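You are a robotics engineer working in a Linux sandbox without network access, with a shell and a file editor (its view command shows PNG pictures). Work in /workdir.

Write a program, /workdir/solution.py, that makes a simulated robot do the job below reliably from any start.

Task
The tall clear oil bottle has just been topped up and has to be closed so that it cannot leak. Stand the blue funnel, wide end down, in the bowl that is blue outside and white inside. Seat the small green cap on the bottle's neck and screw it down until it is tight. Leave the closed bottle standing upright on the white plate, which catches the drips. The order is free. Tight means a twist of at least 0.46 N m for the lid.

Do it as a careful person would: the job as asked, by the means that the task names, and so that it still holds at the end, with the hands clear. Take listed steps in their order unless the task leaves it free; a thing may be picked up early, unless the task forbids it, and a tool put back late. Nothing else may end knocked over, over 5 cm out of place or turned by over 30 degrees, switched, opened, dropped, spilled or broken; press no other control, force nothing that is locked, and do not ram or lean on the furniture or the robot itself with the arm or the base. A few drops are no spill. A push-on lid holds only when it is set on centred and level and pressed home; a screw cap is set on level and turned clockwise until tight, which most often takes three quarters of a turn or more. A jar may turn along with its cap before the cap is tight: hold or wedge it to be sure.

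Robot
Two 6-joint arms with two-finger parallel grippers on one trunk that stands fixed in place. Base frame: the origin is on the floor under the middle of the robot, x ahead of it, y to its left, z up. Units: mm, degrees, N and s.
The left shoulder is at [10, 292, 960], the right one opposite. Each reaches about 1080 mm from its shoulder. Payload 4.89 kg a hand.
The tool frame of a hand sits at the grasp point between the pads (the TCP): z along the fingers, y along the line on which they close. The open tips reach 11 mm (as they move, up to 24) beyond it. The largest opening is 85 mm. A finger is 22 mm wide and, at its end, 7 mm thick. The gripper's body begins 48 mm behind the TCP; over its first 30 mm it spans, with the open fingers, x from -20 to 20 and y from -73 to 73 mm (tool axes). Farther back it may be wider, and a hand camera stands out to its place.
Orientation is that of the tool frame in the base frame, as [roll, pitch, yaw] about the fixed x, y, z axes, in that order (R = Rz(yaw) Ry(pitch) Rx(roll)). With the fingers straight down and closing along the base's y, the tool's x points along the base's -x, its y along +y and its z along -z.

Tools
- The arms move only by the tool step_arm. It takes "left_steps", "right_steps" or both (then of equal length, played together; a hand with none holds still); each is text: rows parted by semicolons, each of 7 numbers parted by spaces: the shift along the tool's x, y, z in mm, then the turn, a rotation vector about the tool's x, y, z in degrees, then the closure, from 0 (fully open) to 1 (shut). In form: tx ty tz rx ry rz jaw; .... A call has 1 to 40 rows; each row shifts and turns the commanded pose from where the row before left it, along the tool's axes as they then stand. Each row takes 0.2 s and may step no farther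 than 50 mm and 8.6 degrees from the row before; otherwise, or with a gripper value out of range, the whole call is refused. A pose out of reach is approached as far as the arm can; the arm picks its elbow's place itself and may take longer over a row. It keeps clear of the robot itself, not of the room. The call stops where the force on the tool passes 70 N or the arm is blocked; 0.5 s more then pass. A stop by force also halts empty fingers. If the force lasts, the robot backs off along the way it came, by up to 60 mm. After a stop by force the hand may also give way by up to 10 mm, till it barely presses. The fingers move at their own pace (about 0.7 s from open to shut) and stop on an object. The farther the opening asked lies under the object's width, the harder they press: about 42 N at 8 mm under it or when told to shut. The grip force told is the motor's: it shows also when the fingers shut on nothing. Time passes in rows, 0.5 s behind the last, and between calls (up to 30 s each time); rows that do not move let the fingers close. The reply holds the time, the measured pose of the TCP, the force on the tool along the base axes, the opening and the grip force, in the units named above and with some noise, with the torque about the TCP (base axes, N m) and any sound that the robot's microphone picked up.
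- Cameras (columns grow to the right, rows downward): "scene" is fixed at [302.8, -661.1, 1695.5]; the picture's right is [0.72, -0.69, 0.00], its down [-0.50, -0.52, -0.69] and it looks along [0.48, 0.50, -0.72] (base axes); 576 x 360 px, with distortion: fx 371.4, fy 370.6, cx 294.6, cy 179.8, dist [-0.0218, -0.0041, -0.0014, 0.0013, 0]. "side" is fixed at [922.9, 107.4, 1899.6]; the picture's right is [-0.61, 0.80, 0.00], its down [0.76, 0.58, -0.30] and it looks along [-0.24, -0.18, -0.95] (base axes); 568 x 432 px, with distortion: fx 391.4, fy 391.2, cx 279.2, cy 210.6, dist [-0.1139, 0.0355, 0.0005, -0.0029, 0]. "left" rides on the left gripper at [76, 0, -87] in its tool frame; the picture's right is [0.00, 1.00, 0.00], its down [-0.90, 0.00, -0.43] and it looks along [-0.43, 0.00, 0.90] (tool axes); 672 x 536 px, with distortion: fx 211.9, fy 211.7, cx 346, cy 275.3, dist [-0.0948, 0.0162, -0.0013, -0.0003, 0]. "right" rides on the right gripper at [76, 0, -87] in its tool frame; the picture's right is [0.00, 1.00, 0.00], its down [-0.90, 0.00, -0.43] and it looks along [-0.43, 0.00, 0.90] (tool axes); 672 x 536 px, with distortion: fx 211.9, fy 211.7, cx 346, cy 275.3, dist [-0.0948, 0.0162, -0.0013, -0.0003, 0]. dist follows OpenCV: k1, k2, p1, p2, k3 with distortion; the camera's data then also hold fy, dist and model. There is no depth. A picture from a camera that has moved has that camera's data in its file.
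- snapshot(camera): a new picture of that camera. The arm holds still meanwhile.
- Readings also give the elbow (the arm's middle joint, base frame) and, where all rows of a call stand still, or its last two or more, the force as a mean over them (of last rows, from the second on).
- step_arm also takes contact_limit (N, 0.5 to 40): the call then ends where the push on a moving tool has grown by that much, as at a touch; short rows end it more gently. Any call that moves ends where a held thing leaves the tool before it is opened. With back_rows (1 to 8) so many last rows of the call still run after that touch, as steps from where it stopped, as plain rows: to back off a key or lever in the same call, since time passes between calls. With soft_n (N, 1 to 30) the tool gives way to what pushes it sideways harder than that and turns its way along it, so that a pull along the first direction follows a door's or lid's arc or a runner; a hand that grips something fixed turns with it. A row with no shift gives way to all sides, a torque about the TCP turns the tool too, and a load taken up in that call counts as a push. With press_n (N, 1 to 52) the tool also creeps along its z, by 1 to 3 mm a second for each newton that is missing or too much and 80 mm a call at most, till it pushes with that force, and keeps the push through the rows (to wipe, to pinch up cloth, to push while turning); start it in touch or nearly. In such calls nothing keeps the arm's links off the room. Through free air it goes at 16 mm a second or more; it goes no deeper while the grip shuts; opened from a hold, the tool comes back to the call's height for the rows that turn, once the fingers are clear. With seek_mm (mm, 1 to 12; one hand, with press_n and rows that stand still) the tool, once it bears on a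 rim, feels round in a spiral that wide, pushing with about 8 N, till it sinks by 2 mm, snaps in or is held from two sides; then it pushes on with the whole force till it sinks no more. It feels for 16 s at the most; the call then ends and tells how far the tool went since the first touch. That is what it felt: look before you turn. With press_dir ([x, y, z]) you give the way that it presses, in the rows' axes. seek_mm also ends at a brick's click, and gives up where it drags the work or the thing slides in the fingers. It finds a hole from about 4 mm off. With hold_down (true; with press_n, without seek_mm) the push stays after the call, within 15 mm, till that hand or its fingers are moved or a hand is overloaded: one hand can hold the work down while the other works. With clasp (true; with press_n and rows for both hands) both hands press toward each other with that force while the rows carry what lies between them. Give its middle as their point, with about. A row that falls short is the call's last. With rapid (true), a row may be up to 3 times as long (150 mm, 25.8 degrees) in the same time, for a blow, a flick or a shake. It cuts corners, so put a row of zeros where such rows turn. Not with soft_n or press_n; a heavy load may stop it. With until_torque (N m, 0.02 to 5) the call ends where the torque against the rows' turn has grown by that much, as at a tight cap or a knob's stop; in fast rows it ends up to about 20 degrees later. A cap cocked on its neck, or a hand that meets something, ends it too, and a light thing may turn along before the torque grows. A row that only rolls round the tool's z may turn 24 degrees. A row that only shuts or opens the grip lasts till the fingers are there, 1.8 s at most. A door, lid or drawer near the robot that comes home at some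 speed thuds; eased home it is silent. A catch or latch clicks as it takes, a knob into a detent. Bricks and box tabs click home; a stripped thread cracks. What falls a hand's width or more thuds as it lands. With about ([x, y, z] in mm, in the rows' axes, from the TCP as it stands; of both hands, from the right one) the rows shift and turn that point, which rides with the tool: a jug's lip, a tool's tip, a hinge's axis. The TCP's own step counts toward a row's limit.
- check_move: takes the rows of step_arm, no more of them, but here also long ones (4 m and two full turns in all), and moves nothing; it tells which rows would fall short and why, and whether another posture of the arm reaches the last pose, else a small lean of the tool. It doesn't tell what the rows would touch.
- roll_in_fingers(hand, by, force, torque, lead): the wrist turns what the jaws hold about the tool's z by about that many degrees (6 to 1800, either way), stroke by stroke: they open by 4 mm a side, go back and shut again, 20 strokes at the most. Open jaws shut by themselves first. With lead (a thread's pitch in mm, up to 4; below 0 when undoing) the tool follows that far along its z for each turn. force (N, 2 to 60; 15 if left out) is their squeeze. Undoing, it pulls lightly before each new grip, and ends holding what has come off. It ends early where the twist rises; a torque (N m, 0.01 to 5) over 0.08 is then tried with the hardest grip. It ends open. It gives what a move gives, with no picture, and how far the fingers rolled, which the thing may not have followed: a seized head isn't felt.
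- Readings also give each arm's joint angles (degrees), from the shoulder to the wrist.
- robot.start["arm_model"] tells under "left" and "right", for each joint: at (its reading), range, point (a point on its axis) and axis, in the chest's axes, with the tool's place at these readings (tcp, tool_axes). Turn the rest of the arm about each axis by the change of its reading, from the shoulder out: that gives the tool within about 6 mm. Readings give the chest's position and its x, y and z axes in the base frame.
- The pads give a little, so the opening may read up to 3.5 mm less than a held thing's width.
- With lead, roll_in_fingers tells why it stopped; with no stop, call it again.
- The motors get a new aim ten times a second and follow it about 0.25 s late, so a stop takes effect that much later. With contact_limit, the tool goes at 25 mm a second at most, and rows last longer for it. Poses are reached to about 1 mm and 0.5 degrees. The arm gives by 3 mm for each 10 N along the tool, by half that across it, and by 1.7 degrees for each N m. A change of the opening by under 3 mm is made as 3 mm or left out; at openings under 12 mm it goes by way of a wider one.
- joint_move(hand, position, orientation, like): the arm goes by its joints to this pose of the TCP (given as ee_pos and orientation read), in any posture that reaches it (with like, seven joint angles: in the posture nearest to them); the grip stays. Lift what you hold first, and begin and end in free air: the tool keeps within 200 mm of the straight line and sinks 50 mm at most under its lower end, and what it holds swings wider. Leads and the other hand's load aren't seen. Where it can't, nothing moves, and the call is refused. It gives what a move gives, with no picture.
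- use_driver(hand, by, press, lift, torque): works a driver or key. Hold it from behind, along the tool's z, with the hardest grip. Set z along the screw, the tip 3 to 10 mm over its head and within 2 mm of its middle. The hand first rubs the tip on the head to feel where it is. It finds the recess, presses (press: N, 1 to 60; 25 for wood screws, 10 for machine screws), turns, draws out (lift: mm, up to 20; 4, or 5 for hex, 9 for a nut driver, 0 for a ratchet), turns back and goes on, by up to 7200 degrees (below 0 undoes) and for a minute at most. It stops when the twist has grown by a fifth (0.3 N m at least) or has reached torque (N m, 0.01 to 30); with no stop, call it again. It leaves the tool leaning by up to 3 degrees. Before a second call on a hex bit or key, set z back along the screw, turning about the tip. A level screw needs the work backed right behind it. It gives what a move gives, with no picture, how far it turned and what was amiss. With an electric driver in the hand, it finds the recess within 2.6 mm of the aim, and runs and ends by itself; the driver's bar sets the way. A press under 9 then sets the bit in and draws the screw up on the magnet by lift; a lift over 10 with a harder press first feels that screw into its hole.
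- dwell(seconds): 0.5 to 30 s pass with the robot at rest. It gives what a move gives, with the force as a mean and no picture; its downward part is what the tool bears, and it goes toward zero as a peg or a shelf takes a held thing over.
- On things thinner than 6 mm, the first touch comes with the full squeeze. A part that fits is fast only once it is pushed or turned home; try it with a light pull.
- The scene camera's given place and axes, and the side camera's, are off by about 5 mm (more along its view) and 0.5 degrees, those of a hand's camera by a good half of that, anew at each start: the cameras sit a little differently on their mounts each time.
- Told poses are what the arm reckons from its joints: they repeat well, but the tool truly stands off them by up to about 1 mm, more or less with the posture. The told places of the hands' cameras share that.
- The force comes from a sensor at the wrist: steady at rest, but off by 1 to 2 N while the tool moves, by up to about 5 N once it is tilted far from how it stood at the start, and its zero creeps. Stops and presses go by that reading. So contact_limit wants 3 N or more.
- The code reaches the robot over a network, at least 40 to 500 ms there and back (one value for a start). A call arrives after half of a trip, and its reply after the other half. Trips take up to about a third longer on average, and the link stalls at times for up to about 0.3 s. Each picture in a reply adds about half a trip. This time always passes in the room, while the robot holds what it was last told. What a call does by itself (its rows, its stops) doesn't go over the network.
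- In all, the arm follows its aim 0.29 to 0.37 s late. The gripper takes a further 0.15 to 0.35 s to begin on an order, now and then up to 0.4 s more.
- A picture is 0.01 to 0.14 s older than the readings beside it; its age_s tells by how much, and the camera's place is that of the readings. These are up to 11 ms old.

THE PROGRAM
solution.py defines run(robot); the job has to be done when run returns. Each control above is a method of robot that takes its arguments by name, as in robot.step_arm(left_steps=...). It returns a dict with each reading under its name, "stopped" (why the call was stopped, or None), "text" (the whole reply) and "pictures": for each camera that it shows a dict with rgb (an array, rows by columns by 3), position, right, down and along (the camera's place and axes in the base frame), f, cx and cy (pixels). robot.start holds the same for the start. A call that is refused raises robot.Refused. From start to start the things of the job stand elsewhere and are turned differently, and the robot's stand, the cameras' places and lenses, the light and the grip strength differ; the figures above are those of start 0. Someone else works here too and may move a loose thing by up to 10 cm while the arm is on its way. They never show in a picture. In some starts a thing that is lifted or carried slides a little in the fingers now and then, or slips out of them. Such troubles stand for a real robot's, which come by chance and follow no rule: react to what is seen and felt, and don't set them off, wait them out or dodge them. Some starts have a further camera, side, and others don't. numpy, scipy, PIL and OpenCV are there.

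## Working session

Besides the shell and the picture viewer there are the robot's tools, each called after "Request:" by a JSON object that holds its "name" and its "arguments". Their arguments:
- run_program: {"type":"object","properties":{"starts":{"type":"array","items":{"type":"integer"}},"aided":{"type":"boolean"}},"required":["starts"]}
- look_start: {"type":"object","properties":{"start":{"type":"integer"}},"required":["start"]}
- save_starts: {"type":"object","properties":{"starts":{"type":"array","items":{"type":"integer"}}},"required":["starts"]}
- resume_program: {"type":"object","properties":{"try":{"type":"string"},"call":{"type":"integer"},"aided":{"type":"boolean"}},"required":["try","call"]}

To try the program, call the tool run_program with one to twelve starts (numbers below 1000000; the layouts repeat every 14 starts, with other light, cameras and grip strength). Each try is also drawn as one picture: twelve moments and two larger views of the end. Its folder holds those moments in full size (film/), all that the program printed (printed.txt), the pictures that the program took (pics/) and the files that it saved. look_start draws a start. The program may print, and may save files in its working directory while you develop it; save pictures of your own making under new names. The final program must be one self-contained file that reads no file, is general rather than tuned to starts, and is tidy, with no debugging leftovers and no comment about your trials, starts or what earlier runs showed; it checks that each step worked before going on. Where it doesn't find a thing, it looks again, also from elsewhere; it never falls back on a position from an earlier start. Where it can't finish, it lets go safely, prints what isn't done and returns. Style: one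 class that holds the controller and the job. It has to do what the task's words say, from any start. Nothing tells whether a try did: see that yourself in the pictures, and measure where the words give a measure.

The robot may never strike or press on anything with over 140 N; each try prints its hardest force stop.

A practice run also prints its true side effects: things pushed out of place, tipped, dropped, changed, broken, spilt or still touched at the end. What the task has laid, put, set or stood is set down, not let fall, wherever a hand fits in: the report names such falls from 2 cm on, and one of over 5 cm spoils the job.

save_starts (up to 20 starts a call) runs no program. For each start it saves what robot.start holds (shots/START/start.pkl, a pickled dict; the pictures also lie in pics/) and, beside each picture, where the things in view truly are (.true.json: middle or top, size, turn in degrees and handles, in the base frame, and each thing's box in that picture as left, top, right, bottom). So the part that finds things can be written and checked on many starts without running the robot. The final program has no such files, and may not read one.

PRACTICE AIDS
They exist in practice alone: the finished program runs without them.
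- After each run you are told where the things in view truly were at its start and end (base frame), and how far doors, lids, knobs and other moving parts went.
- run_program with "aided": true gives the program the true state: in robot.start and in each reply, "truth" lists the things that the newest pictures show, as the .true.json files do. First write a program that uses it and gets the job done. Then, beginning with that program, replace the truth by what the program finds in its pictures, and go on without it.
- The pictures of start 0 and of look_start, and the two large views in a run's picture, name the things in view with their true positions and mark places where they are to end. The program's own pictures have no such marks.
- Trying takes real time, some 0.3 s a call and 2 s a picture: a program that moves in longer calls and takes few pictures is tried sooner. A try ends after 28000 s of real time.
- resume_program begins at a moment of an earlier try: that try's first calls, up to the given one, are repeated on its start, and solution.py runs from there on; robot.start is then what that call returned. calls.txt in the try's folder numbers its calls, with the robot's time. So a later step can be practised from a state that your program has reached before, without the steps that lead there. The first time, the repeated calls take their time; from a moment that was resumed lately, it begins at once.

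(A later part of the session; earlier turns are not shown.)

```bash
cd /workdir && cat src/20_see.py src/30_find.py
```

```text
    # ---------------------------------------------------------------- seeing

    def look(self, camera):
        view = self.develop(self.robot.snapshot(camera=camera)["pictures"][camera])
        if camera in HANDS:
            tcp, frame = self.tool(camera)
            view["position"] = tcp + frame @ self.mount[camera]
        return view

    @staticmethod
    def develop(picture):
        """A picture with maps of how surely each pixel has one of the things' colours."""
        r, g, b = cv2.GaussianBlur(picture["rgb"].astype(np.float32), (0, 0), 0.7).transpose(2, 0, 1)
        least = np.minimum(np.minimum(r, g), b)
        green = (g - np.maximum(r, b)) / (g + 25)
        thin = np.clip(green, -0.04, 0.15)
        ramps = {
            "blue": ((b - np.maximum(r, g)) / (b + 20), 0.05, 0.25),
            "green": (green, 0.01, 0.13),
            "yellow": ((np.minimum(r, 1.3 * g) - b) / (r + 20), 0.42, 0.62),
            "white": (least / np.percentile(least, 99), 0.35, 0.65),
        }
        view = {name: np.clip((values - low) / (high - low), 0, 1).astype(np.float32)
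                for name, (values, low, high) in ramps.items()}
        view["white or blue"] = np.minimum(view["white"] + view["blue"], 1)
        ridge = cv2.GaussianBlur(thin, (0, 0), 0.6) - cv2.GaussianBlur(thin, (0, 0), 3.5)
        solid = cv2.dilate(cv2.erode(view["green"], np.ones((13, 13))), np.ones((23, 23)))
        view["ring"] = np.tanh(ridge / 0.04) * (1 - solid)
        return {**picture, **view}

    @staticmethod
    def project(view, points):
        local = (points - view["position"]) @ np.array([view["right"], view["down"], view["along"]]).T
        depth = np.maximum(local[..., 2], 1e-3)
        x, y = np.clip(local[..., 0] / depth, -3, 3), np.clip(local[..., 1] / depth, -3, 3)
        k1, k2, p1, p2, k3 = view.get("dist", np.zeros(5))
        r2 = x * x + y * y
        bend = 1 + r2 * (k1 + r2 * (k2 + r2 * k3))
        u = x * bend + 2 * p1 * x * y + p2 * (r2 + 2 * x * x)
        v = y * bend + 2 * p2 * x * y + p1 * (r2 + 2 * y * y)
        return np.stack([view["f"] * u + view["cx"], view.get("fy", view["f"]) * v + view["cy"]], -1)

    @staticmethod
    def sample(image, pixels):
        return map_coordinates(image, [pixels[..., 1], pixels[..., 0]], order=1)

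    @staticmethod
    def circle(height, radius, count):
        angles = np.linspace(0, 2 * np.pi, count, endpoint=False)
        return np.c_[radius * np.cos(angles), radius * np.sin(angles), np.full(count, height)]

    @staticmethod
    def grid(middle, reach, step):
        offsets = np.arange(-round(reach / step), round(reach / step) + 1) * step
        dx, dy = np.meshgrid(offsets, offsets)
        return middle + np.c_[dx.ravel(), dy.ravel(), np.zeros(dx.size)]

    def cloud(self, thing):
        return np.vstack([self.circle(height, radius, 48) for height, radius in LOOKS[thing][1]])

    def outline(self, view, cloud, count):
        """Points of a convex body that lie evenly along its outline, their pixels and normals."""
        pixels = self.project(view, cloud)
        hull = cv2.convexHull(pixels.astype(np.float32), returnPoints=False).ravel()
        hull = np.r_[hull, hull[0]]
        run = np.r_[0, np.cumsum(np.linalg.norm(np.diff(pixels[hull], axis=0), axis=1))]
        stops = np.linspace(0, run[-1], count, endpoint=False)
        points = np.column_stack([np.interp(stops, run, values) for values in cloud[hull].T])
        pixels = self.project(view, points)
        normals = (np.roll(pixels, -1, 0) - np.roll(pixels, 1, 0))[:, ::-1] * [1, -1]
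        return points, pixels, normals / (np.linalg.norm(normals, axis=1, keepdims=True) + 1e-9)

    def match(self, thing, view, places, slack):
        """For each place, the share of the outline with the thing's colour inside and not outside."""
        image, cloud = view[LOOKS[thing][0]], self.cloud(thing)
        inner = cloud.mean(0) + 0.8 * (cloud[::6] - cloud.mean(0))
        filled = self.sample(image, self.project(view, places[:, None] + inner)).mean(1)
        scores = np.zeros(len(places))
        for index in np.flatnonzero(filled > 0.2):
            _, pixels, normals = self.outline(view, cloud + places[index], 32)
            margin = max(1.5, slack * view["f"] / ((cloud.mean(0) + places[index] - view["position"])
                                                   @ view["along"]))
            inside, outside = self.sample(image, np.stack([pixels - margin * normals, pixels + margin * normals]))
            scores[index] = np.mean(inside * (1 - outside) - 0.3 * outside * (1 - inside))
        return scores

    def search(self, thing, views, middle, reach, away_from=None):
        """The place within reach of the middle where the thing shows best, and how well it shows."""
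        step = 6.0 if thing == "cap" else 12.0
        for slack in (step * 0.8, step * 0.5):
            places = self.grid(middle, reach, step)
            places = places[places[:, 0] < max(FARTHEST, middle[0])]
            if away_from is not None:
                places = places[self.apart(places, away_from) > 120]
            if not len(places):
                return middle, 0.0
            scores = np.array([self.match(thing, view, places, slack) for view in views])
            best = np.argmax(scores.sum(0))
            middle, reach, step = places[best], step, step / 4
        return middle, scores[:, best].max()

    def fit(self, thing, view, place, doubt=2.0):
        """Fit the thing's outline to the edges in one picture; doubt is that of its height.

        Gives the place and the share of the outline that lies on an edge.
        """
        image, cloud, level, swell = view[LOOKS[thing][0]], self.cloud(thing), place[2], 0.0
        for span in (7, 4, 3):
            points, pixels, normals = self.outline(view, cloud + place, 96)
            offsets = np.arange(-span, span + 0.01, 0.5) + swell
            profiles = self.sample(image, pixels[:, None] + offsets[:, None] * normals[:, None])
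            drops = np.maximum(-np.diff(profiles, axis=1), 0)
            seen = profiles[:, :2].mean(1) - profiles[:, -2:].mean(1) > 0.5
            if seen.sum() < 12:
                return place, 0.0
            edges = (drops @ (offsets[:-1] + 0.25))[seen] / drops.sum(1)[seen]

            def misfit(guess):
                moved = self.project(view, points[seen] + guess[:3]) - pixels[seen]
                return np.r_[(moved * normals[seen]).sum(1) + guess[3] - edges,
                             3 * (place[2] + guess[2] - level) / doubt, 3 * guess[3] / 0.6]

            result = least_squares(misfit, np.zeros(4), loss="soft_l1", f_scale=0.7)
            place, swell = place + result.x[:3], result.x[3]
        return place, np.sum(np.abs(result.fun[:-2]) < 1.2) / 96

    def match_ring(self, view, places):
        """For each place of the open bottle, how well the green ring on its neck shows."""
        rings = places[:, None] + self.circle(RING, RING_RADIUS, 48)
        return self.sample(view["ring"], self.project(view, rings)).mean(1)

    def find_ring(self, view, place, reach):
        """The bottle's place by the ring on its neck, rather near than far, and how well that shows."""
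        for step in (1.5, 0.2):
            places = self.grid(place, reach, step)
            scores = self.match_ring(view, places)
            best = np.argmax(scores - self.apart(places, place) / 1500)
            place, reach = places[best], 2.0
        return place, scores[best]

    def find_tab(self, sightings):
        """The direction of the funnel's tab, from pairs of a view and the funnel's place in it."""
        around = self.circle(2, TAB_RADIUS, 72)
        blue, weight = np.zeros(72), np.full(72, 0.3)
        for view, place in sightings:
            cone, spout = (cv2.convexHull(self.project(view, self.cloud(part) + place).astype(np.float32))
                           for part in ("funnel", "spout"))
            pixels = self.project(view, around + place)
            free = np.array([max(cv2.pointPolygonTest(hull, tuple(pixel), True) for hull in (cone, spout)) < -2
                             for pixel in pixels])
            blue += free * self.sample(view["blue"], pixels)
            weight += free
        share = (blue + 0.3 * 0.4) / weight
        band = sum(np.roll(share, k) for k in (-1, 0, 1)) / 3
        score = band - 0.5 * np.minimum(np.roll(band, 4), np.roll(band, -4)) * (band > 0.45)
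        score = sum(np.roll(score, k) * (0.05 if k else 1) for k in range(-5, 6))
        return around[np.argmax(score)] / TAB_RADIUS * [1, 1, 0]

    def cover(self, view, clouds, corner, size):
        """How much of each pixel of a window the convex bodies cover."""
        drawn = np.zeros((size, size), np.uint8)
        for cloud in clouds:
            hull = cv2.convexHull(np.int32(16 * (self.project(view, cloud) - corner)))
            cv2.fillConvexPoly(drawn, hull, 255, cv2.LINE_AA, 4)
        return drawn / 255

    def find_lean(self, views, bowl):
        """The place and the axis of the funnel in the bowl, by the blue that shows over the bowl's rim."""
        windows = []
        for view in views:
            around = self.project(view, np.vstack([self.circle(height, 85, 12) for height in (20, 190)]) + bowl)
            corner, size = around.min(0).round(), int(min(np.ptp(around, axis=0).max(), 500))
            blue = cv2.warpAffine(view["blue"], np.c_[np.eye(2), -corner], (size, size))
            outer = self.cover(view, [1.12 * self.cloud("filled") - 10 * UP + bowl], corner, size)
            inner = self.cover(view, [self.circle(67, 72, 48) + bowl], corner, size)
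            windows.append((view, corner, size, (1 - outer + inner) * (1 - 2 * blue)))

        def placed(guess):
            turn = Rotation.from_rotvec([*guess[3:], 0], degrees=True)
            return bowl + guess[:3] + (FUNNEL_SEAT + 30) * UP - 30 * turn.apply(UP), turn

        def misfit(guess):
            foot, turn = placed(guess)
            clouds = [turn.apply(self.cloud(part)[::2]) + foot for part in ("funnel", "spout")]
            return sum(np.sum(weights * self.cover(view, clouds, corner, size)) / size
                       for view, corner, size, weights in windows)

        starts = np.array([(0, 0, 0, 0, 0), *((0, 0, -12, *tilt[:2]) for tilt in self.circle(0, 25, 4))])
        simplices = [np.vstack([start, start + 10 * np.eye(5)]) for start in starts]
        results = [minimize(misfit, simplex[0], method="Nelder-Mead",
                            options={"initial_simplex": simplex, "xatol": 0.5, "fatol": 1}) for simplex in simplices]
        foot, turn = placed(min(results, key=lambda result: result.fun).x)
        return foot, turn.apply(UP)

    # ---------------------------------------------------------------- finding the things

    def find_things(self, views):
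        """Search for each thing near where it last was, then all over; tell which were not found."""
        found = {}
        for thing, least in SURE.items():
            areas = [(self.at[thing], NEARBY)] if thing in self.at else []
            for middle, reach in areas + [WORK_AREA]:
                place, score = self.search("filled" if thing == "bowl" else thing, views,
                                           np.r_[middle[:2], self.table], reach,
                                           found.get("plate") if thing == "bowl" else None)
                if score > least:
                    found[thing] = place
                    break
        self.funnel_in_bowl = "bowl" in found and 0.4 < np.mean(
            [self.sample(view["blue"], self.project(view, self.circle(67, 35, 24) + found["bowl"])) for view in views])
        if self.funnel_in_bowl:
            found["funnel"], self.lean = self.find_lean(views, found["bowl"])
        self.cap_on_neck = False
        if "bottle" in found:
            if "plate" in found and self.apart(found["bottle"], found["plate"]) < 60:
                found["bottle"][2] += PLATE_FLOOR
            place, score = self.search("closed", views, found["bottle"], 60)
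            if score > 0.6:
                self.cap_on_neck = True
                found["bottle"], found["cap"] = place, place + CLOSED_CAP * UP
            else:
                places = self.grid(found["bottle"], 45, 2.5)
                scores = sum(self.match("bottle", view, places, 9.6) + self.match_ring(view, places) for view in views)
                found["bottle"] = places[np.argmax(scores)]
        self.at.update(found)
        self.views = views
        return [thing for thing in BULK if thing not in found]

    def survey(self):
        """Find all five things, from further lookouts if need be."""
        views = []
        for lookout in LOOKOUTS:
            for hand in HANDS:
                self.travel(hand, lookout[hand])
            views += [self.look(hand) for hand in HANDS]
            self.missing = self.find_things(views)
            if not self.missing:
                break
        else:
            self.missing = self.find_things(views + [self.look("scene")])
        self.park()
        if not self.at:
            raise RuntimeError("none of the things is in sight")
        corners = [place[:2] + side * FOOT[thing] for thing, place in self.at.items() for side in (-1, 1)]
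        corners += [] if self.table_span is None else list(self.table_span)
        self.table_span = np.array([np.min(corners, 0), np.max(corners, 0)])

    def park(self):
        for hand in HANDS:
            self.travel(hand, LOOKOUTS[0][hand])

    @staticmethod
    def apart(a, b):
        return np.linalg.norm(a[..., :2] - b[..., :2], axis=-1)

    def free_spots(self, margin):
        """Places on a grid that are surely on the table, since things were seen all round them."""
        low, high = self.table_span + [[margin], [-margin]]
        spots = self.grid(np.r_[(low + high) / 2, self.table], (high - low).max() / 2, 15.0)
        return spots[np.all((spots[:, :2] >= low) & (spots[:, :2] <= high), axis=1)]

    def feel_table(self):
        """Touch a bare spot of the table with the fingertips to learn its height."""
        hand, spots = "right", self.free_spots(40)
        room = np.min([self.apart(spots, place) - BULK[thing][0][2] for thing, place in self.at.items()], 0)
        for spot in spots[np.argsort(self.apart(spots, self.pose(hand)) - 4 * np.minimum(room, 110))][:60]:
            low = np.r_[spot + 25 * UP, self.bearing(hand, spot), 90]
            if self.clearance(hand, [self.shifted(low, 60 * UP), low], self.obstacles(hand), 40) > 25:
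                break
        else:
            raise RuntimeError("no bare spot of the table is within reach")
        self.opening[hand] = 40
        self.travel(hand, self.shifted(low, 50 * UP))
        touched = self.follow(hand, [self.shifted(low, -70 * UP)], 4, contact_limit=4)
        height = self.pose(hand)[2] - TIPS_AT_40
        self.move(hand, self.shifted(low, 50 * UP))
        if not touched:
            raise RuntimeError("the table was not felt")
        for place in self.at.values():
            place[2] += height - self.table
        self.table, self.table_felt = height, True

    def locate(self, thing, view):
        """The place of a thing in one near picture, searched round where it was last seen."""
        if thing == "bottle" and not self.cap_on_neck:
            place, score = self.find_ring(view, self.at[thing], NEARBY)
            sure = score > 0.27
        else:
            shape = "closed" if thing == "bottle" else thing
            rough = self.search("filled" if thing == "bowl" else shape, [view], self.at[thing], NEARBY)[0]
            fits = [self.fit(shape, view, start, 0.3) for start in (rough, *self.grid(self.at[thing], 8, 8))]
            place, score = max(fits, key=lambda fit: fit[1])
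            sure = score > 0.3
        if not sure:
            raise RuntimeError(f"the {thing} is not where it was")
        return place

    def circle_round(self, hand, thing, poses, doubt):
        """Locate a thing from several poses, apart from the error of the camera's mount.

        Gives that error, in the tool's axes.
        """
        height = RING if thing == "bottle" else LOOKS[thing][1][0][0]
        for _ in range(3):
            rows, seen = [], []
            for pose in poses:
                self.travel(hand, self.shifted(pose, self.at[thing]))
                view = self.look(hand)
                place = self.locate(thing, view)
                if self.apart(place, self.at[thing]) > 25:
                    self.at[thing] = place
                    raise RuntimeError(f"the {thing} has moved")
                ray = place + height * UP - view["position"]
                rows.append(np.c_[np.eye(2), -np.c_[np.eye(2), -ray[:2] / ray[2]] @ self.tool(hand)[1]])
                seen.append(place[:2] - (place[2] - self.at[thing][2]) * ray[:2] / ray[2])
            system = np.vstack(rows + [np.c_[np.zeros((3, 2)), np.eye(3) * 0.4 / doubt]])
            wanted = np.r_[np.ravel(seen), np.zeros(3)]
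            answer = np.linalg.lstsq(system, wanted, rcond=None)[0]
            self.at[thing] = np.r_[answer[:2], self.at[thing][2]]
            if np.abs(system @ answer - wanted).max() < 1.8:
                return answer[2:]
        raise RuntimeError(f"the looks at the {thing} do not agree")

    def calibrate(self, hand):
        """Learn where the hand's camera truly sits by turning it round a thing."""
        def cost(thing):
            return self.tries[hand, thing], thing in ("funnel", "cap"), self.apart(self.at[thing], self.pose(hand))

        for thing in sorted(set(self.at) - {"bottle", *self.missing}, key=cost):
            place, top = self.at[thing], BULK[thing][-1][1]
            bearing = self.bearing(hand, place)
            for height, back in ((110, 0), (110, 60), (190, 60), (300, 120)):
                middle = self.backed(np.r_[(top + height) * UP, bearing, 0], back)
                poses = [self.backed(np.r_[top * UP, bearing, 50], height + back / 2)]
                poses += [np.r_[middle[:3], bearing + turn, 90] for turn in (-80, 0, 80)]
                path = [self.shifted(pose, place) for pose in poses]
                if self.clearance(hand, path, self.obstacles(hand)) > 20:
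                    self.opening[hand] = OPEN
                    self.tries[hand, thing] += 1
                    self.mount[hand] = self.mount[hand] + self.circle_round(hand, thing, poses, 4.0)
                    self.calibrated.add(hand)
                    return
        raise RuntimeError(f"the {hand} hand finds nothing to check its camera on")
```

```bash
cd /workdir && cat src/40_job.py
```

```text
    # ---------------------------------------------------------------- taking and setting down

    def plan_way(self, thing, goal, lift):
        """A short way for a lifted thing round the others: the places of its foot, and its room."""
        ends = [np.r_[place[:2], self.table + lift] for place in (self.at[thing], goal)]
        turns = np.vstack([(ends[0] + ends[1]) / 2, self.free_spots(-30) + lift * UP])
        others = np.vstack([self.bulk(other, place) for other, place in self.at.items()
                            if other != thing and self.apart(place, self.at[thing]) > 20])
        room = np.full(len(turns), 40.0)
        for end, own, other in product(ends, self.bulk(thing, ends[0]), others):
            if own[2] < other[3] + 8 and other[2] < own[3]:
                legs = (turns - end)[:, :2]
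                share = np.clip(legs @ (other[:2] - end[:2]) / (np.sum(legs ** 2, axis=1) + 1e-9), 0, 1)
                room = np.minimum(room, self.apart(end[:2] + share[:, None] * legs, other) - own[4] - other[4])
        best = np.argmin(self.apart(turns, ends[0]) + self.apart(turns, ends[1]) - 8 * room)
        return [ends[0], turns[best], ends[1]], room[best]

    def plan_grasp(self, thing, height, opening, hands, pitches, goal=None, lifts=(0,), places=None, least=4):
        """A hand and its poses to take a thing at and, with a goal, to carry and set it down at.

        Gives (hand, poses), or None if there is not the least room asked for.
        """
        place = {**self.at, **(places or {})}[thing]
        best, most = None, least
        for lift in lifts:
            way, width = ([], np.inf) if goal is None else self.plan_way(thing, goal, lift)
            feet = [place] if goal is None else [place, *way, goal]
            for hand, pitch, turn in product(hands, pitches, (0, -20, 20, -40, 40)):
                obstacles = self.obstacles(hand, (thing,), places)
                poses = [np.r_[foot + height * UP, self.bearing(hand, foot) + turn, pitch] for foot in feet]
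                room = min(width, self.clearance(hand, [poses[0], self.backed(poses[0], STANDOFF)], obstacles, opening))
                if goal is not None and room > most:
                    room = min(room, self.clearance(hand, poses, obstacles, 35),
                               self.clearance(hand, [poses[-1], self.backed(poses[-1], STANDOFF)], obstacles, opening))
                if room > most:
                    best, most = (hand, poses), room
                if room > AMPLE:
                    return best
        return best

    def close_in(self, thing, hand, grasp, opening):
        """Bring the open jaws round a thing, looking at it on the way.

        Gives the pose reached, and the views with the thing's place in each.
        """
        reach, sightings = grasp[:3] - self.at[thing], []
        self.opening[hand] = opening
        self.travel(hand, self.backed(grasp, STANDOFF))
        for distance, allowed in ((55, 25), (0, 6)):
            view = self.look(hand)
            before, self.at[thing] = self.at[thing], self.locate(thing, view)
            if self.apart(before, self.at[thing]) > allowed:
                raise RuntimeError(f"the {thing} has moved")
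            sightings.append((view, self.at[thing]))
            grasp = np.r_[self.at[thing] + reach, grasp[3:]]
            self.move(hand, self.backed(grasp, distance), step=10, **({} if distance else {"contact_limit": 6}))
        return grasp, sightings

    def grip(self, hand, part):
        narrow, wide = WIDTHS[part]
        self.set_jaws(hand, 0)
        self.rest(hand, 3)
        if not narrow < self.state[hand + "_grip_width"] < wide:
            raise RuntimeError(f"the {hand} hand did not get hold of the {part}")

    def check_held(self, hand, part):
        if self.state[hand + "_grip_width"] < WIDTHS[part][0]:
            raise RuntimeError(f"the {part} has slipped out of the {hand} hand")

    def touch_down(self, hand, depth, force=3.5):
        """Lower the hand by at most depth, till what it holds bears on something."""
        return self.follow(hand, [self.shifted(self.pose(hand), -depth * UP)], 2, contact_limit=force)

    def release(self, hand, opening=OPEN, distance=STANDOFF):
        """Open the jaws and draw the hand back along its fingers."""
        self.set_jaws(hand, opening)
        self.load[hand] = None
        self.move(hand, self.backed(self.pose(hand), distance), step=15)

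    # ---------------------------------------------------------------- the funnel

    def fetch_funnel(self):
        """Take the funnel from the table by its spout and stand it in the bowl."""
        plan = self.plan_grasp("funnel", SPOUT, 55, HANDS, (75, 62, 50, 40, 30),
                               self.at["bowl"] + FUNNEL_SEAT * UP, (FUNNEL_LIFT,))
        if plan is None:
            return False
        hand, (grasp, lifted, turn, above, end) = plan
        surveyed = [(view, self.at["funnel"]) for view in self.views]
        grasp, sightings = self.close_in("funnel", hand, grasp, 55)
        self.tab = Rotation.from_euler("z", end[3] - grasp[3], degrees=True).apply(self.find_tab(surveyed + sightings))
        self.bias = self.fit("funnel", *sightings[-1], 5)[0][2] - self.table
        self.grip(hand, "spout")
        self.load[hand] = ("funnel", -SPOUT * UP)
        self.move(hand, np.r_[grasp[:2], lifted[2:]], step=20, eased=True)
        if self.pose(hand)[2] - self.see_held_funnel(hand)[1][2] > SPOUT + 15:
            raise RuntimeError("the funnel has slid in the fingers")
        self.move(hand, turn, above, step=20)
        self.seat_funnel(hand)
        return True

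    def plan_righting(self, hand):
        """Poses to take the leaning funnel at and turn it level, or None if it lies or there is no room."""
        near = self.bearing(hand, self.at["bowl"])
        heading = near + (np.degrees(np.arctan2(self.lean[1], self.lean[0])) - near + 90) % 180 - 90
        tilt = np.degrees(np.arcsin(self.lean @ self.frame([0, 0, 0, heading, 0])[:, 2]))
        for pitch in (75, 62, 50, 88) if self.lean[2] > 0.6 else ():
            grasp = np.r_[self.at["funnel"] + SPOUT * self.lean, heading, pitch + tilt]
            above = np.r_[self.at["bowl"] + (FUNNEL_LIFT + SPOUT) * UP, heading, pitch]
            poses = [self.backed(grasp, STANDOFF), grasp, np.r_[grasp[:2], above[2], grasp[3:]], above]
            if self.clearance(hand, poses, self.obstacles(hand, ("funnel",)), 55) > 10:
                return poses
        return None

    def right_funnel(self):
        """Lift the funnel that leans in the bowl or has fallen in, turn it level and seat it again."""
        hand = next((hand for hand in HANDS if self.plan_righting(hand)), None)
        if hand is None:
            return False
        self.opening[hand] = 55
        self.travel(hand, self.plan_righting(hand)[0])
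        self.at["funnel"], self.lean = self.find_lean(self.views + [self.look(hand)], self.at["bowl"])
        poses = self.plan_righting(hand)
        if poses is None:
            raise RuntimeError("the funnel cannot be taken as it lies")
        standoff, grasp, lifted, above = poses
        self.travel(hand, standoff)
        self.move(hand, self.backed(grasp, 55), step=15)
        self.move(hand, grasp, step=10, contact_limit=6)
        self.grip(hand, "spout")
        self.load[hand] = ("funnel", -SPOUT * UP)
        self.move(hand, lifted, above, step=12)
        self.seat_funnel(hand)
        return True

    def seat_funnel(self, hand):
        """Lower the held funnel into the bowl, swaying so that neither its rim nor its tab catches."""
        high, self.funnel_set_down = self.pose(hand)[2], False
        for allowed in (4, 4, 22):
            self.line_up_funnel(hand)
            pose = self.pose(hand)
            seat = np.r_[pose[:2], self.table + FUNNEL_SEAT - self.load[hand][1][2], pose[3:]]
            sways = [self.shifted(seat, height * UP + (-1) ** height * 4.5 * self.tab) for height in range(14, 0, -1)]
            self.follow(hand, [*sways, seat, self.shifted(seat, -7 * UP)], 2.4, contact_limit=4)
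            self.check_held(hand, "spout")
            if self.pose(hand)[2] - seat[2] < allowed:
                self.funnel_set_down = True
                self.release(hand, 55)
                return
            self.move(hand, np.r_[self.pose(hand)[:2], high, pose[3:]], step=12)
        raise RuntimeError("the funnel does not go into the bowl")

    def see_held_funnel(self, hand):
        """Note how the funnel now hangs in the fingers; gives the view and the funnel's place."""
        self.check_held(hand, "spout")
        view, tcp = self.look(hand), self.tool(hand)[0]
        foot, share = self.fit("funnel", view, tcp + self.load[hand][1], 5)
        if share < 0.3:
            foot, share = self.fit("funnel", view, self.search("funnel", [view], foot, 24)[0], 8)
        if share < 0.3:
            raise RuntimeError("the funnel is not seen in the hand")
        foot = self.fit("funnel", view, foot - self.bias * UP, 0.3)[0]
        self.load[hand] = ("funnel", foot - tcp)
        return view, foot

    def line_up_funnel(self, hand):
        """Bring the held funnel over the bowl so that both its rim and its tab fit in."""
        for _ in range(5):
            view, foot = self.see_held_funnel(hand)
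            self.at["bowl"] = self.locate("bowl", view)
            shift = (self.at["bowl"] - TAB_SHIFT * self.tab - foot) * [1, 1, 0]
            if np.linalg.norm(shift) < 1:
                return
            self.move(hand, self.shifted(self.pose(hand), shift), step=12)

    # ---------------------------------------------------------------- the bottle

    def plan_carry(self, goal):
        """Plan to carry the bottle by its neck, as low as the things on the way allow."""
        lifts = (32,) if goal[2] > self.table + 1 or self.at["bottle"][2] > self.table + 1 else (14, 32)
        hands = sorted(HANDS, key=lambda hand: max(self.apart(self.chain[hand]["points"][0], place)
                                                   for place in (goal, self.at["bottle"])))
        height, pitches = (CLOSED_CAP + 8, (85, 70, 55, 45, 35, 25)) if self.cap_on_neck else (NECK, (55, 45, 35, 25))
        return self.plan_grasp("bottle", height, OPEN, hands, pitches, goal, lifts)

    def carry_bottle(self, plan, onto_plate=False):
        """Carry the bottle as planned and set it down; tell whether it got all the way."""
        hand, (grasp, lifted, turn, above, _) = plan
        height = grasp[2] - self.at["bottle"][2]
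        grasp, _ = self.close_in("bottle", hand, grasp, OPEN)
        unladen = self.weigh(hand)
        self.grip(hand, "neck")
        self.load[hand] = ("bottle", -height * UP)
        self.move(hand, np.r_[grasp[:2], lifted[2:]], step=6)
        arrived = self.haul(hand, turn, unladen) and self.haul(hand, above, unladen)
        for _ in range(3 if arrived and onto_plate else 0):
            self.at["plate"] = self.locate("plate", self.look(hand))
            if self.apart(self.at["plate"], self.pose(hand)) < 4:
                break
            arrived = self.haul(hand, np.r_[self.at["plate"][:2], above[2:]], unladen)
        self.check_held(hand, "neck")
        if not self.touch_down(hand, self.pose(hand)[2] - height - self.table + 12, 5):
            raise RuntimeError("the bottle found nothing to stand on")
        self.at["bottle"] = np.r_[self.pose(hand)[:2], self.table + (arrived and onto_plate) * PLATE_FLOOR]
        self.release(hand)
        return arrived

    def weigh(self, hand):
        self.rest(hand)
        return -self.state[hand + "_ft_force"][2]

    def haul(self, hand, goal, unladen):
        """Take the hanging bottle to a pose, halting at each jolt so that its foot is never dragged.

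        False if it has slid in the fingers till it stands on the bare table.
        """
        for _ in range(10):
            hanging = self.weigh(hand) - unladen > 4
            self.check_held(hand, "neck")
            here = self.pose(hand)
            if not hanging:
                if all(self.apart(here, place) > BULK[thing][0][2] + FOOT["bottle"] for thing, place in self.at.items()
                       if self.apart(place, self.at["bottle"]) > 20):
                    return False
                self.move(hand, self.shifted(here, 10 * UP), step=6)
            elif not self.follow(hand, [np.r_[goal[:2], max(goal[2], here[2] - 1), goal[3:]]], 5, contact_limit=4):
                return True
        raise RuntimeError("the bottle does not hang free")

    def plan_cap_grasp(self, places=None, least=0):
        """The heading at which the right hand has room to look at the cap and take it, or None."""
        cap, best, most = self.at["cap"], None, least
        obstacles = self.obstacles("right", ("cap",), places)
        for turn in (0, 30, -30, 60, -60, 90, -90, 115, -115):
            heading = self.bearing("right", cap) + turn
            above = [np.r_[cap + CAP_LOOK * UP, heading + side, 90] for side in (50, -50, 0)]
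            room = self.clearance("right", above + [np.r_[cap + CAP_GRIP * UP, heading, 90]], obstacles, 62)
            if room > most:
                best, most = heading, room
            if room > AMPLE:
                break
        return best

    def plan_hold(self, places=None, least=0):
        return self.plan_grasp("bottle", SHOULDER, OPEN, ("left",), (20, 30), places=places, least=least)

    def suits_closing(self, spot, least):
        """Whether the bottle can be held and capped at this spot, with room and reach to spare."""
        places, top = {"bottle": spot}, np.r_[spot + NECK_LOOK * UP, self.bearing("right", spot), 90]
        beyond = self.shifted(top, -least * self.frame(top)[:, 0])
        column = [beyond, self.shifted(top, (MOUTH - NECK_LOOK) * UP)]
        return (self.clearance("right", column, self.obstacles("right", ("bottle", "cap"))) > least
                and self.plan_hold(places, least) is not None
                and (self.cap_on_neck or self.plan_cap_grasp(places, least) is not None))

    def bring_bottle_near(self):
        """Carry the bottle to where both hands can work on it, toward the plate."""
        bottle = self.at["bottle"]
        for margin, space, least in ((45, 85, 15), (25, 65, 9), (10, 60, 5)):
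            spots = self.free_spots(margin)
            for thing, place in self.at.items():
                if thing != "bottle" and not (thing == "cap" and self.cap_on_neck):
                    spots = spots[self.apart(spots, place) > BULK[thing][0][2] + space]
            cost = self.apart(spots, bottle) + 0.5 * self.apart(spots, self.at.get("plate", bottle))
            for spot in spots[np.argsort(cost)]:
                plan = self.suits_closing(spot, least) and self.plan_carry(spot)
                if plan:
                    self.brought_near = self.carry_bottle(plan)
                    return True
        return False

    def stand_bottle_on_plate(self):
        plan = self.plan_carry(self.at["plate"] + PLATE_FLOOR * UP)
        if plan is None:
            return False
        self.carry_bottle(plan, onto_plate=True)
        return True

    # ---------------------------------------------------------------- the cap

    def close_bottle(self):
        """Hold the bottle with the left hand, and seat and tighten the cap with the right."""
        if not self.suits_closing(self.at["bottle"], 0 if self.brought_near else 5):
            return self.bring_bottle_near()
        hand = "right"
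        gripped = None if self.cap_on_neck else self.take_cap()
        bottle = self.at["bottle"]
        self.travel(hand, np.r_[bottle + NECK_LOOK * UP, self.bearing(hand, bottle), 90])
        self.hold_bottle()
        first = self.pose(hand)[3] + self.roll_room(hand, -1)
        self.circle_round(hand, "bottle", [np.r_[NECK_LOOK * UP, first - turn, 90] for turn in (180, 90, 0)], 3.0)
        self.rest(hand, 4)
        slack = self.state[hand + "_wrist_torque"][2]
        if gripped is not None:
            self.seat_cap(gripped)
        else:
            self.regrip_cap()
        self.screw_down(slack)
        self.tight = True
        self.release("right", distance=NECK_LOOK - CLOSED_CAP - CAP_GRIP)
        self.release("left")
        return True

    def hold_bottle(self):
        self.at["bottle"] = self.locate("bottle", self.look("right"))
        plan = self.plan_hold()
        if plan is None:
            raise RuntimeError("there is no room to hold the bottle")
        grasp = plan[1][0]
        self.opening["left"] = OPEN
        self.travel("left", self.backed(grasp, STANDOFF))
        for distance in (60, 0):
            if self.apart(self.locate("bottle", self.look("right")), grasp) > 4:
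                raise RuntimeError("the bottle has moved")
            self.move("left", self.backed(grasp, distance), step=10, contact_limit=6)
        self.grip("left", "shoulder")

    def take_cap(self):
        """Pick the cap up centred between the fingers; tell how deep in them it is seen."""
        hand, heading = "right", self.plan_cap_grasp()
        self.opening[hand] = 62
        self.circle_round(hand, "cap", [np.r_[CAP_LOOK * UP, heading + side, 90] for side in (50, -50, 0)], 3.0)
        grasp = np.r_[self.at["cap"] + CAP_GRIP * UP, heading, 90]
        self.move(hand, self.shifted(grasp, 25 * UP), step=15)
        if self.apart(self.locate("cap", self.look(hand)), grasp) > 5:
            raise RuntimeError("the cap has moved")
        self.move(hand, self.shifted(grasp, 2 * UP), step=6, contact_limit=6)
        self.settle(hand, grasp)
        self.grip(hand, "cap")
        self.load[hand] = ("cap", -CAP_GRIP * UP)
        return self.cap_depth()

    def cap_depth(self):
        """How far beyond the TCP the camera sees the rim of the held cap."""
        self.check_held("right", "cap")
        view, (tcp, frame) = self.look("right"), self.tool("right")
        depths = np.arange(4, 38, 0.5)
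        scores = self.match("cap", view, tcp + depths[:, None] * frame[:, 2], 2.0)
        if scores.max() < 0.3:
            raise RuntimeError("the cap does not sit level in the fingers")
        return np.average(depths, weights=np.maximum(scores - 0.9 * scores.max(), 0))

    def seat_cap(self, gripped):
        """Set the held cap on the neck and press it down to the thread."""
        hand = "right"
        slid = self.cap_depth() - gripped
        pose = np.r_[self.at["bottle"] + (MOUTH + CAP_GRIP + slid) * UP, self.pose(hand)[3], 90]
        self.move(hand, self.shifted(pose, 20 * UP), step=15)
        self.settle(hand, self.shifted(pose, 7 * UP))
        self.touch_down(hand, 24)
        for feel in ({}, {"seek_mm": 4}, {"seek_mm": 7}):
            self.rest(hand, 8, press_n=9, **feel)
            self.check_held(hand, "cap")
            if pose[2] - self.pose(hand)[2] > 6:
                break
        else:
            raise RuntimeError("the cap does not go down over the neck")
        self.load[hand], self.cap_on_neck, self.turned = None, True, 0.0
        if abs(slid) > 3 or feel:
            self.regrip_cap()

    def regrip_cap(self):
        """Grip the cap that sits on the neck anew, on the bottle's axis."""
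        hand = "right"
        self.set_jaws(hand, 55)
        pose = np.r_[self.at["bottle"] + (CLOSED_CAP + CAP_GRIP) * UP, self.pose(hand)[3], 90]
        self.move(hand, self.shifted(pose, 2 * UP), step=10, contact_limit=6)
        self.settle(hand, pose)
        self.grip(hand, "cap")

    def roll_room(self, hand, way):
        """How far the wrist can still roll about the fingers, clockwise (1) or against it (-1)."""
        chain = self.chain[hand]
        way *= np.sign(chain["axes"][5] @ chain["frame"][:, 2])
        return abs(chain["range"][5][int(way > 0)] - self.joints(hand)[5]) - 8

    def roll(self, hand, angle, step, still=0, **options):
        """Roll the hand about its downward fingers; tell how far it went."""
        count, before = int(np.ceil(abs(angle) / step)), self.pose(hand)[3]
        self.play(hand, [[0, 0, 0, 0, 0, angle / count]] * count + [[0] * 6] * still, **options)
        self.heading[hand] = before - angle
        return before - self.pose(hand)[3]

    def screw_down(self, slack):
        """Turn the cap clockwise under a light push till the twist, read at rest, shows it tight.

        A cap that binds early is cocked: it is turned back and started again.
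        """
        hand, twist, readings, restarts = "right", 0.0, [], 0
        while len(readings) < 60:
            if self.roll_room(hand, 1) < 15:
                self.set_jaws(hand, 50)
                self.roll(hand, -240, 20)
                self.grip(hand, "cap")
            if self.turned < 190 and twist < 0.15:
                self.turned += self.roll(hand, min(50, self.roll_room(hand, 1)), 5, 2, press_n=8, until_torque=0.25)
            else:
                angle = np.clip((TIGHTEN_TO + 0.04 - twist) / TWIST_PER_DEGREE, 2, 12)
                self.turned += self.roll(hand, angle, 4, 3, press_n=8 if twist < 0.15 else 16)
            self.check_held(hand, "cap")
            twist = self.state[hand + "_wrist_torque"][2] - slack
            readings.append(twist)
            slipping = len(readings) > 8 and min(readings[-4:]) > TIGHT + 0.06 and twist < max(readings[-8:-4])
            if twist > 0.25 and self.turned < 150 and restarts < 2:
                self.roll(hand, -min(self.turned + 20, self.roll_room(hand, -1)), 6)
                self.regrip_cap()
                self.turned, twist, restarts = 0.0, 0.0, restarts + 1
            elif twist > TIGHTEN_TO or slipping:
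                print(f"The cap took {max(readings[-8:]):.2f} N m after {self.turned:.0f} degrees.")
                return
        raise RuntimeError("the cap does not get tight")

    # ---------------------------------------------------------------- the whole job

    def let_go(self):
        """Set down what a hand carries, open it and draw it back."""
        for hand in ("right", "left"):
            if self.load[hand] and self.state[hand + "_grip_width"] > 8:
                with suppress(*self.troubles):
                    self.carry_back(hand)
                with suppress(*self.troubles):
                    self.touch_down(hand, self.pose(hand)[2] + self.load[hand][1][2] - self.table + 25)
            if self.opening[hand] == 0:
                with suppress(*self.troubles):
                    self.release(hand)
            self.load[hand] = None

    def carry_back(self, hand):
        """Bring what the hand carries close over the place that it was taken from."""
        (thing, offset), here = self.load[hand], self.pose(hand)
        home = self.at[thing] - offset + 14 * UP
        if self.apart(here, home) < 10:
            return
        if thing == "bottle":
            route = [foot - offset for foot in self.plan_way(thing, here, 32)[0][::-1]]
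            self.move(hand, *(np.r_[place, here[3:]] for place in route), step=18, eased=True)
        else:
            clear = self.table + (NECK_LOOK if thing == "cap" else FUNNEL_LIFT - offset[2])
            self.move(hand, np.r_[here[:2], max(here[2], clear), here[3:]], step=15)
            self.travel(hand, np.r_[home, here[3:]])

    def open_tasks(self):
        """What is still to do by the last survey, each with its step and whether that can begin."""
        def seen(*things):
            return not set(things) & set(self.missing)

        tasks, closed = {}, self.cap_on_neck and self.tight
        if not self.funnel_in_bowl:
            tasks["the funnel is not in the bowl"] = (self.fetch_funnel, seen("funnel", "bowl"))
        elif self.lean[2] < np.cos(np.radians(8)) or not self.funnel_set_down:
            tasks["the funnel is not set level in the bowl"] = (self.right_funnel, True)
        if not closed:
            tasks["the bottle is not closed tight"] = (self.close_bottle, seen("bottle", "cap"))
        if not (seen("bottle", "plate") and self.apart(self.at["bottle"], self.at["plate"]) < 20):
            tasks["the bottle does not stand on the plate"] = (self.stand_bottle_on_plate,
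                                                               closed and seen("bottle", "plate"))
        return tasks

    def take_step(self):
        """Do the first step that can be done; one that was tried often lets the others go first."""
        steps = [step for step, ready in self.open_tasks().values() if ready]
        for step in sorted(steps, key=lambda step: self.tries[step] // 3):
            self.tries[step] += 1
            if step():
                return True
        return False

    def run(self):
        for _ in range(20):
            try:
                self.survey()
                if not self.table_felt:
                    self.feel_table()
                    continue
                for hand in HANDS:
                    if hand not in self.calibrated:
                        self.calibrate(hand)
                        self.park()
                if not self.take_step():
                    break
            except self.troubles as trouble:
                print(f"Setback: {trouble}.")
                self.let_go()
        tasks = self.open_tasks()
        print("Not done: " + "; ".join(tasks) + "." if tasks else "The job is done.")


def run(robot):
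    Job(robot).run()
```

```bash
cd /workdir && cat dev/wrap.py; echo ------; cat runs/037_start99/log.txt | head -150; cat runs/037_start99/printed.txt
```

```text
import sys, pickle, time, traceback
np.set_printoptions(precision=1, suppress=True, linewidth=200)
NAMES={'funnel':'funnel','bowl':'glaze bowl','plate':'plate','cap':'lid','bottle':'sunflower oil bottle'}
class Dev(Job):
    def __init__(s,robot):
        super().__init__(robot); s.T={}; s.n=0; s.recs=[]
    def say(s,*a):
        with open('log.txt','a') as f: print('%.0f'%s.state['time'],*a,file=f)
    def move(s,hand,*poses,**k):
        a=s.pose(hand)
        try: super().move(hand,*poses,**k)
        except RuntimeError as e: s.say('MOVE FAILED',e,'from',a,'goal',poses[-1],'at',s.pose(hand),s.state[hand+'_ft_force'],s.state['text'][-300:]); raise
    def truth(s,k):
        t=s.T.get(NAMES[k])
        if t is None: return np.full(3,np.nan)
        p=np.array(t.get('centre',t.get('top')),float); p[2]=t['foot_top_z'][0] if 'foot_top_z' in t else 740
        if k=='funnel': a=np.radians(t['yaw']); p[:2]-=10*np.array([np.cos(a),np.sin(a)])
        return p
    def tr(s,k):
        t=s.T.get(NAMES[k],{}); return f"{k}:{s.truth(k)} yaw {t.get('yaw')} tilt {t.get('tilt')}"
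    def look(s,camera):
        r=s.robot.snapshot(camera=camera); s.n+=1
        for t in r.get('truth',[]): s.T[t['name']]=t
        real=s.robot
        class R:
            snapshot=staticmethod(lambda camera: r)
        s.robot=R
        try: v=super().look(camera)
        finally: s.robot=real
        s.recs.append(dict(n=s.n,cam=camera,time=s.state['time'],T={k:dict(t) for k,t in s.T.items()},position=v['position'],tool=s.tool(camera) if camera in HANDS else None,at={k:p.copy() for k,p in s.at.items()},load=dict(s.load),caller=[f.name for f in traceback.extract_stack()[-5:-1]]))
        pickle.dump(s.recs,open('recs.pkl','wb'))
        return v
    def find_things(s,views):
        m=super().find_things(views)
        s.say('survey',' '.join(f'{k}{(v-s.truth(k))[:2] if s.T else v}' for k,v in s.at.items()),'missing',m,'on neck',s.cap_on_neck,'|',s.tr('funnel') if s.T else '', 'bottle tilt',s.T.get(NAMES['bottle'],{}).get('tilt')); return m
    def feel_table(s): super().feel_table(); s.say('table',round(s.table,1))
    def fit(s,*a,**k):
        p,q=super().fit(*a,**k); s.q=q; return p,q
    def find_ring(s,*a):
        p,q=super().find_ring(*a); s.q=q; return p,q
    def locate(s,thing,view,*a,**k):
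        try: p=super().locate(thing,view,*a,**k)
        except RuntimeError: s.say('  locate failed',thing,'q %.2f'%s.q,'look',s.n,s.tr(thing)); raise
        s.say('  locate',thing,p-s.truth(thing) if s.T else p,'q %.2f'%s.q,'look',s.n); return p
    def circle_round(s,hand,thing,*a):
        e=super().circle_round(hand,thing,*a); s.say('round',hand,thing,'err',s.at[thing]-s.truth(thing),'mount',e); return e
    def find_tab(s,g):
        a=super().find_tab(g); s.say('tab %.0f'%np.degrees(np.arctan2(a[1],a[0])),'true',s.T.get('funnel',{}).get('yaw')); return a
    def close_in(s,thing,hand,grasp,o):
        s.say('close_in',thing,hand,grasp); return super().close_in(thing,hand,grasp,o)
    def grip(s,hand,part):
        try: super().grip(hand,part)
        finally: s.say('grip',hand,part,s.state[hand+'_grip_width'],s.state[hand+'_grasp_force'],s.pose(hand))
    def cap_depth(s):
        p=super().cap_depth(); tcp,R=s.tool('right'); s.say('cap in hand %.1f'%p,'true',R.T@(s.truth('cap')-tcp),s.T.get('lid',{}).get('tilt')); return p
    def find_lean(s,*a):
        f,ax=super().find_lean(*a); s.say('lean %.0f dir %.0f'%(np.degrees(np.arccos(ax[2])),np.degrees(np.arctan2(ax[1],ax[0]))),'true',s.T.get('funnel',{}).get('tilt')); return f,ax
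    def release(s,hand,*a,**k):
        s.say('release',hand,s.pose(hand),s.load[hand],s.state[hand+'_ft_force']); super().release(hand,*a,**k)
    def line_up_funnel(s,hand):
        tab=s.tab; bias=s.bias; super().line_up_funnel(hand); s.say('shift true %.1f'%((s.truth('bowl')-s.truth('funnel'))@tab)); f=s.pose(hand)[:3]+s.load[hand][1]; s.say('lined up; foot err',f-s.truth('funnel'),'offset',s.load[hand][1],'bias %.1f'%bias,'tab %.0f'%np.degrees(np.arctan2(tab[1],tab[0])),s.tr('funnel'),s.tr('bowl'))
    def touch_down(s,hand,*a):
        r=super().touch_down(hand,*a); s.say('touch',hand,s.pose(hand),bool(r),s.state[hand+'_ft_force']); return r
    def carry_bottle(s,plan,**k):
        s.say('carry',plan[0],plan[1][1],plan[1][2],plan[1][3]); return super().carry_bottle(plan,**k)
    def haul(s,hand,goal,u):
        r=super().haul(hand,goal,u); s.say('haul',r,s.pose(hand),'unladen',u,s.state[hand+'_ft_force']); return r
    def weigh(s,hand):
        w=super().weigh(hand); s.say('  weigh',w,s.pose(hand),s.state[hand+'_grip_width']); return w
    def let_go(s):
        s.say('SETBACK',sys.exc_info()[1],'|',s.load,{h:s.state[h+'_grip_width'] for h in HANDS},[s.tr(k) for k in ('cap','funnel','bottle')]); super().let_go()
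    def roll(s,hand,angle,*a,**k):
        r=super().roll(hand,angle,*a,**k); s.say('  roll %.0f'%r,'z',s.state[hand+'_ee_pos'][2],'Mz',s.state[hand+'_wrist_torque'][2],'F',s.state[hand+'_ft_force']); return r
    def play(s,hand,rows,**k):
        r=super().play(hand,rows,**k)
        extra=[l[:170] for l in s.state['text'].split('\n') if not l.startswith(('left_','right_','time','chest','head','left joints','right joints','stops so far')) and 'changed by as much' not in l]
        if extra: s.say('!!',hand,extra)
        if 'press_n' in k and not np.any(rows): s.say('press',k,s.pose(hand),s.state[hand+'_ft_force'])
        return r
def run(robot):
    t=time.process_time(); Dev(robot).run(); print('cpu %.0f'%(time.process_time()-t))
------
3 survey plate[-7.  7.] bowl[-1. -3.] bottle[-16.   4.] funnel[-2.  -1.9] cap[nan nan] missing [] on neck False | funnel:[773.   73.9 740. ] yaw -5.0 tilt 0 bottle tilt 0
21 table 740.7
25 survey plate[-1.  1.] bowl[ 5. -3.] bottle[-1.5 -3.5] funnel[ 4.  -1.9] cap[nan nan] missing [] on neck False | funnel:[773.   73.9 740. ] yaw -5.0 tilt 0 bottle tilt 0
33   locate bowl [ 4.2 -1.9  0.7] q 0.77 look 5
37   locate bowl [ 0.5 -0.9  0.7] q 1.00 look 6
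41   locate bowl [ 1.  -1.1  0.7] q 1.00 look 7
45   locate bowl [ 1.4 -0.3  0.7] q 1.00 look 8
45 round left bowl err [ 1.  -0.6  0.7] mount [0.3 0.5 2. ]
54   locate plate [ 1.7 -2.4  0.6] q 0.88 look 9
58   locate plate [-0.6  0.6  0.7] q 1.00 look 10
62   locate plate [-0.1 -1.9  0.7] q 1.00 look 11
66   locate plate [ 3.2 -1.3  0.7] q 1.00 look 12
66 round right plate err [ 1.4 -0.1  0.7] mount [-0.8  2.   0.8]
71 close_in funnel left [777.   72.  840.7 -25.9  75. ]
75   locate funnel [ 2.3 -1.4  0.7] q 0.89 look 13
77   locate funnel [1.2 0.  0.7] q 0.90 look 14
81 tab -5 true -5.0
84 grip left spout 18.5 34.1 [774.   73.6 840.  -25.8  75. ]
99 SETBACK test drop | {'left': None, 'right': None} {'left': 55.2, 'right': 84.7} ['cap:[ 730. -150.  740.] yaw -90.0 tilt 0', 'funnel:[735.1 290.4 736. ] yaw 9.0 tilt 35', 'bottle:[919.  63. 740.] yaw 170.0 tilt 0']
102 lean 34 dir 154 true 35
102 survey plate[-1.6  2.9] bowl[ 1.  -3.6] bottle[-2. -2.] funnel[ 41.3 -16. ] cap[2. 0.] missing [] on neck False | funnel:[735.1 290.4 736. ] yaw 9.0 tilt 35 bottle tilt 0
110 lean 35 dir 154 true 35
120 grip left spout 18.7 34.4 [722.3 297.6 859.8 -25.7  39.5]
124   locate bowl [ 2.2 -0.3  0.7] q 0.29 look 21
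126   locate failed bowl q 0.00 look 22 bowl:[753. 284. 740.] yaw -166.0 tilt None
126 SETBACK the bowl is not where it was | {'left': ('funnel', array([  0.8,   0.6, -98. ])), 'right': None} {'left': 18.7, 'right': 84.7} ['cap:[ 730. -150.  740.] yaw -90.0 tilt 0', 'funnel:[743.  281.3 861. ] yaw 4.0 tilt 1', 'bottle:[919.  63. 740.] yaw 170.0 tilt 0']
135 touch left [743.7 281.  894.8 -26.   75.2] True [0.1, 0.4, -0.1]
135 release left [743.7 281.  894.8 -26.   75.2] ('funnel', array([  0.8,   0.6, -98. ])) [0.1, 0.4, -0.1]
143 lean 1 dir -14 true 1
143 survey plate[1.4 2.9] bowl[ 5.2 -3.3] bottle[-2.5 -3.5] funnel[ 6.  -1.1] cap[2. 0.] missing [] on neck False | funnel:[743.  281.3 797. ] yaw 4.0 tilt 1 bottle tilt 0
150 lean 0 dir -24 true 1
160 grip left spout 18.5 35.2 [749.6 280.3 894.  -23.7  74.7]
163   locate bowl [ 1.8 -0.7  0.7] q 0.00 look 26
165   locate failed bowl q 0.00 look 27 bowl:[753. 285. 740.] yaw -166.0 tilt None
165 SETBACK the bowl is not where it was | {'left': ('funnel', array([ -5.2,   2.8, -97.8])), 'right': None} {'left': 17.5, 'right': 84.7} ['cap:[ 730. -150.  740.] yaw -90.0 tilt 0', 'funnel:[741.  283.3 858. ] yaw 4.0 tilt 1', 'bottle:[919.  63. 740.] yaw 170.0 tilt 0']
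173 touch left [749.8 280.2 894.9 -24.2  75.4] True [-0.2, 0.5, -0.1]
173 release left [749.8 280.2 894.9 -24.2  75.4] ('funnel', array([ -5.2,   2.8, -97.8])) [-0.2, 0.5, -0.1]
181 lean 1 dir 126 true 1
181 survey plate[-1.6  2.9] bowl[ 4.8 -3.7] bottle[-2.5 -2. ] funnel[ 6.6 -1.9] cap[3.5 0. ] missing [] on neck False | funnel:[742.  283.3 797. ] yaw 4.0 tilt 1 bottle tilt 0
188 lean 1 dir 131 true 1
198 grip left spout 18.7 34.8 [745.4 281.5 895.  -49.3  74.2]
200   locate bowl [ 1.6 -1.7  0.7] q 0.00 look 31
202   locate bowl [ 1.4 -2.6  0.7] q 0.00 look 32
204   locate bowl [ 1.7 -2.3  0.7] q 0.00 look 33
204 shift true 10.3
204 lined up; foot err [ 1.2 -1.7 -1.6] offset [ -1.8   2.4 -98.9] bias -3.6 tab 10 funnel:[743.  282.5 860. ] yaw 3.0 tilt 0 bowl:[753. 285. 740.] yaw -167.0 tilt None
222 release left [745.3 278.  895.6 -49.2  75.2] ('funnel', array([ -1.8,   2.4, -98.9])) [-0.1, 0.5, -0.2]
230 lean 0 dir 143 true 0
230 survey plate[1.4 2.9] bowl[ 2.7 -4.3] bottle[-4.  -1.5] funnel[ 5.8 -2.2] cap[2. 0.] missing [] on neck False | funnel:[742.  281.5 798. ] yaw 3.0 tilt 0 bottle tilt 0
DROP off 15 height 86 -> tilt 35 middle from bowl [-6.  7. 97.] bowl moved [0. 0. 0.]
Setback: test drop.
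Setback: the bowl is not where it was.
Setback: the bowl is not where it was.
open: ['the bottle is not closed tight', 'the bottle does not stand on the plate'] tilt 0
```

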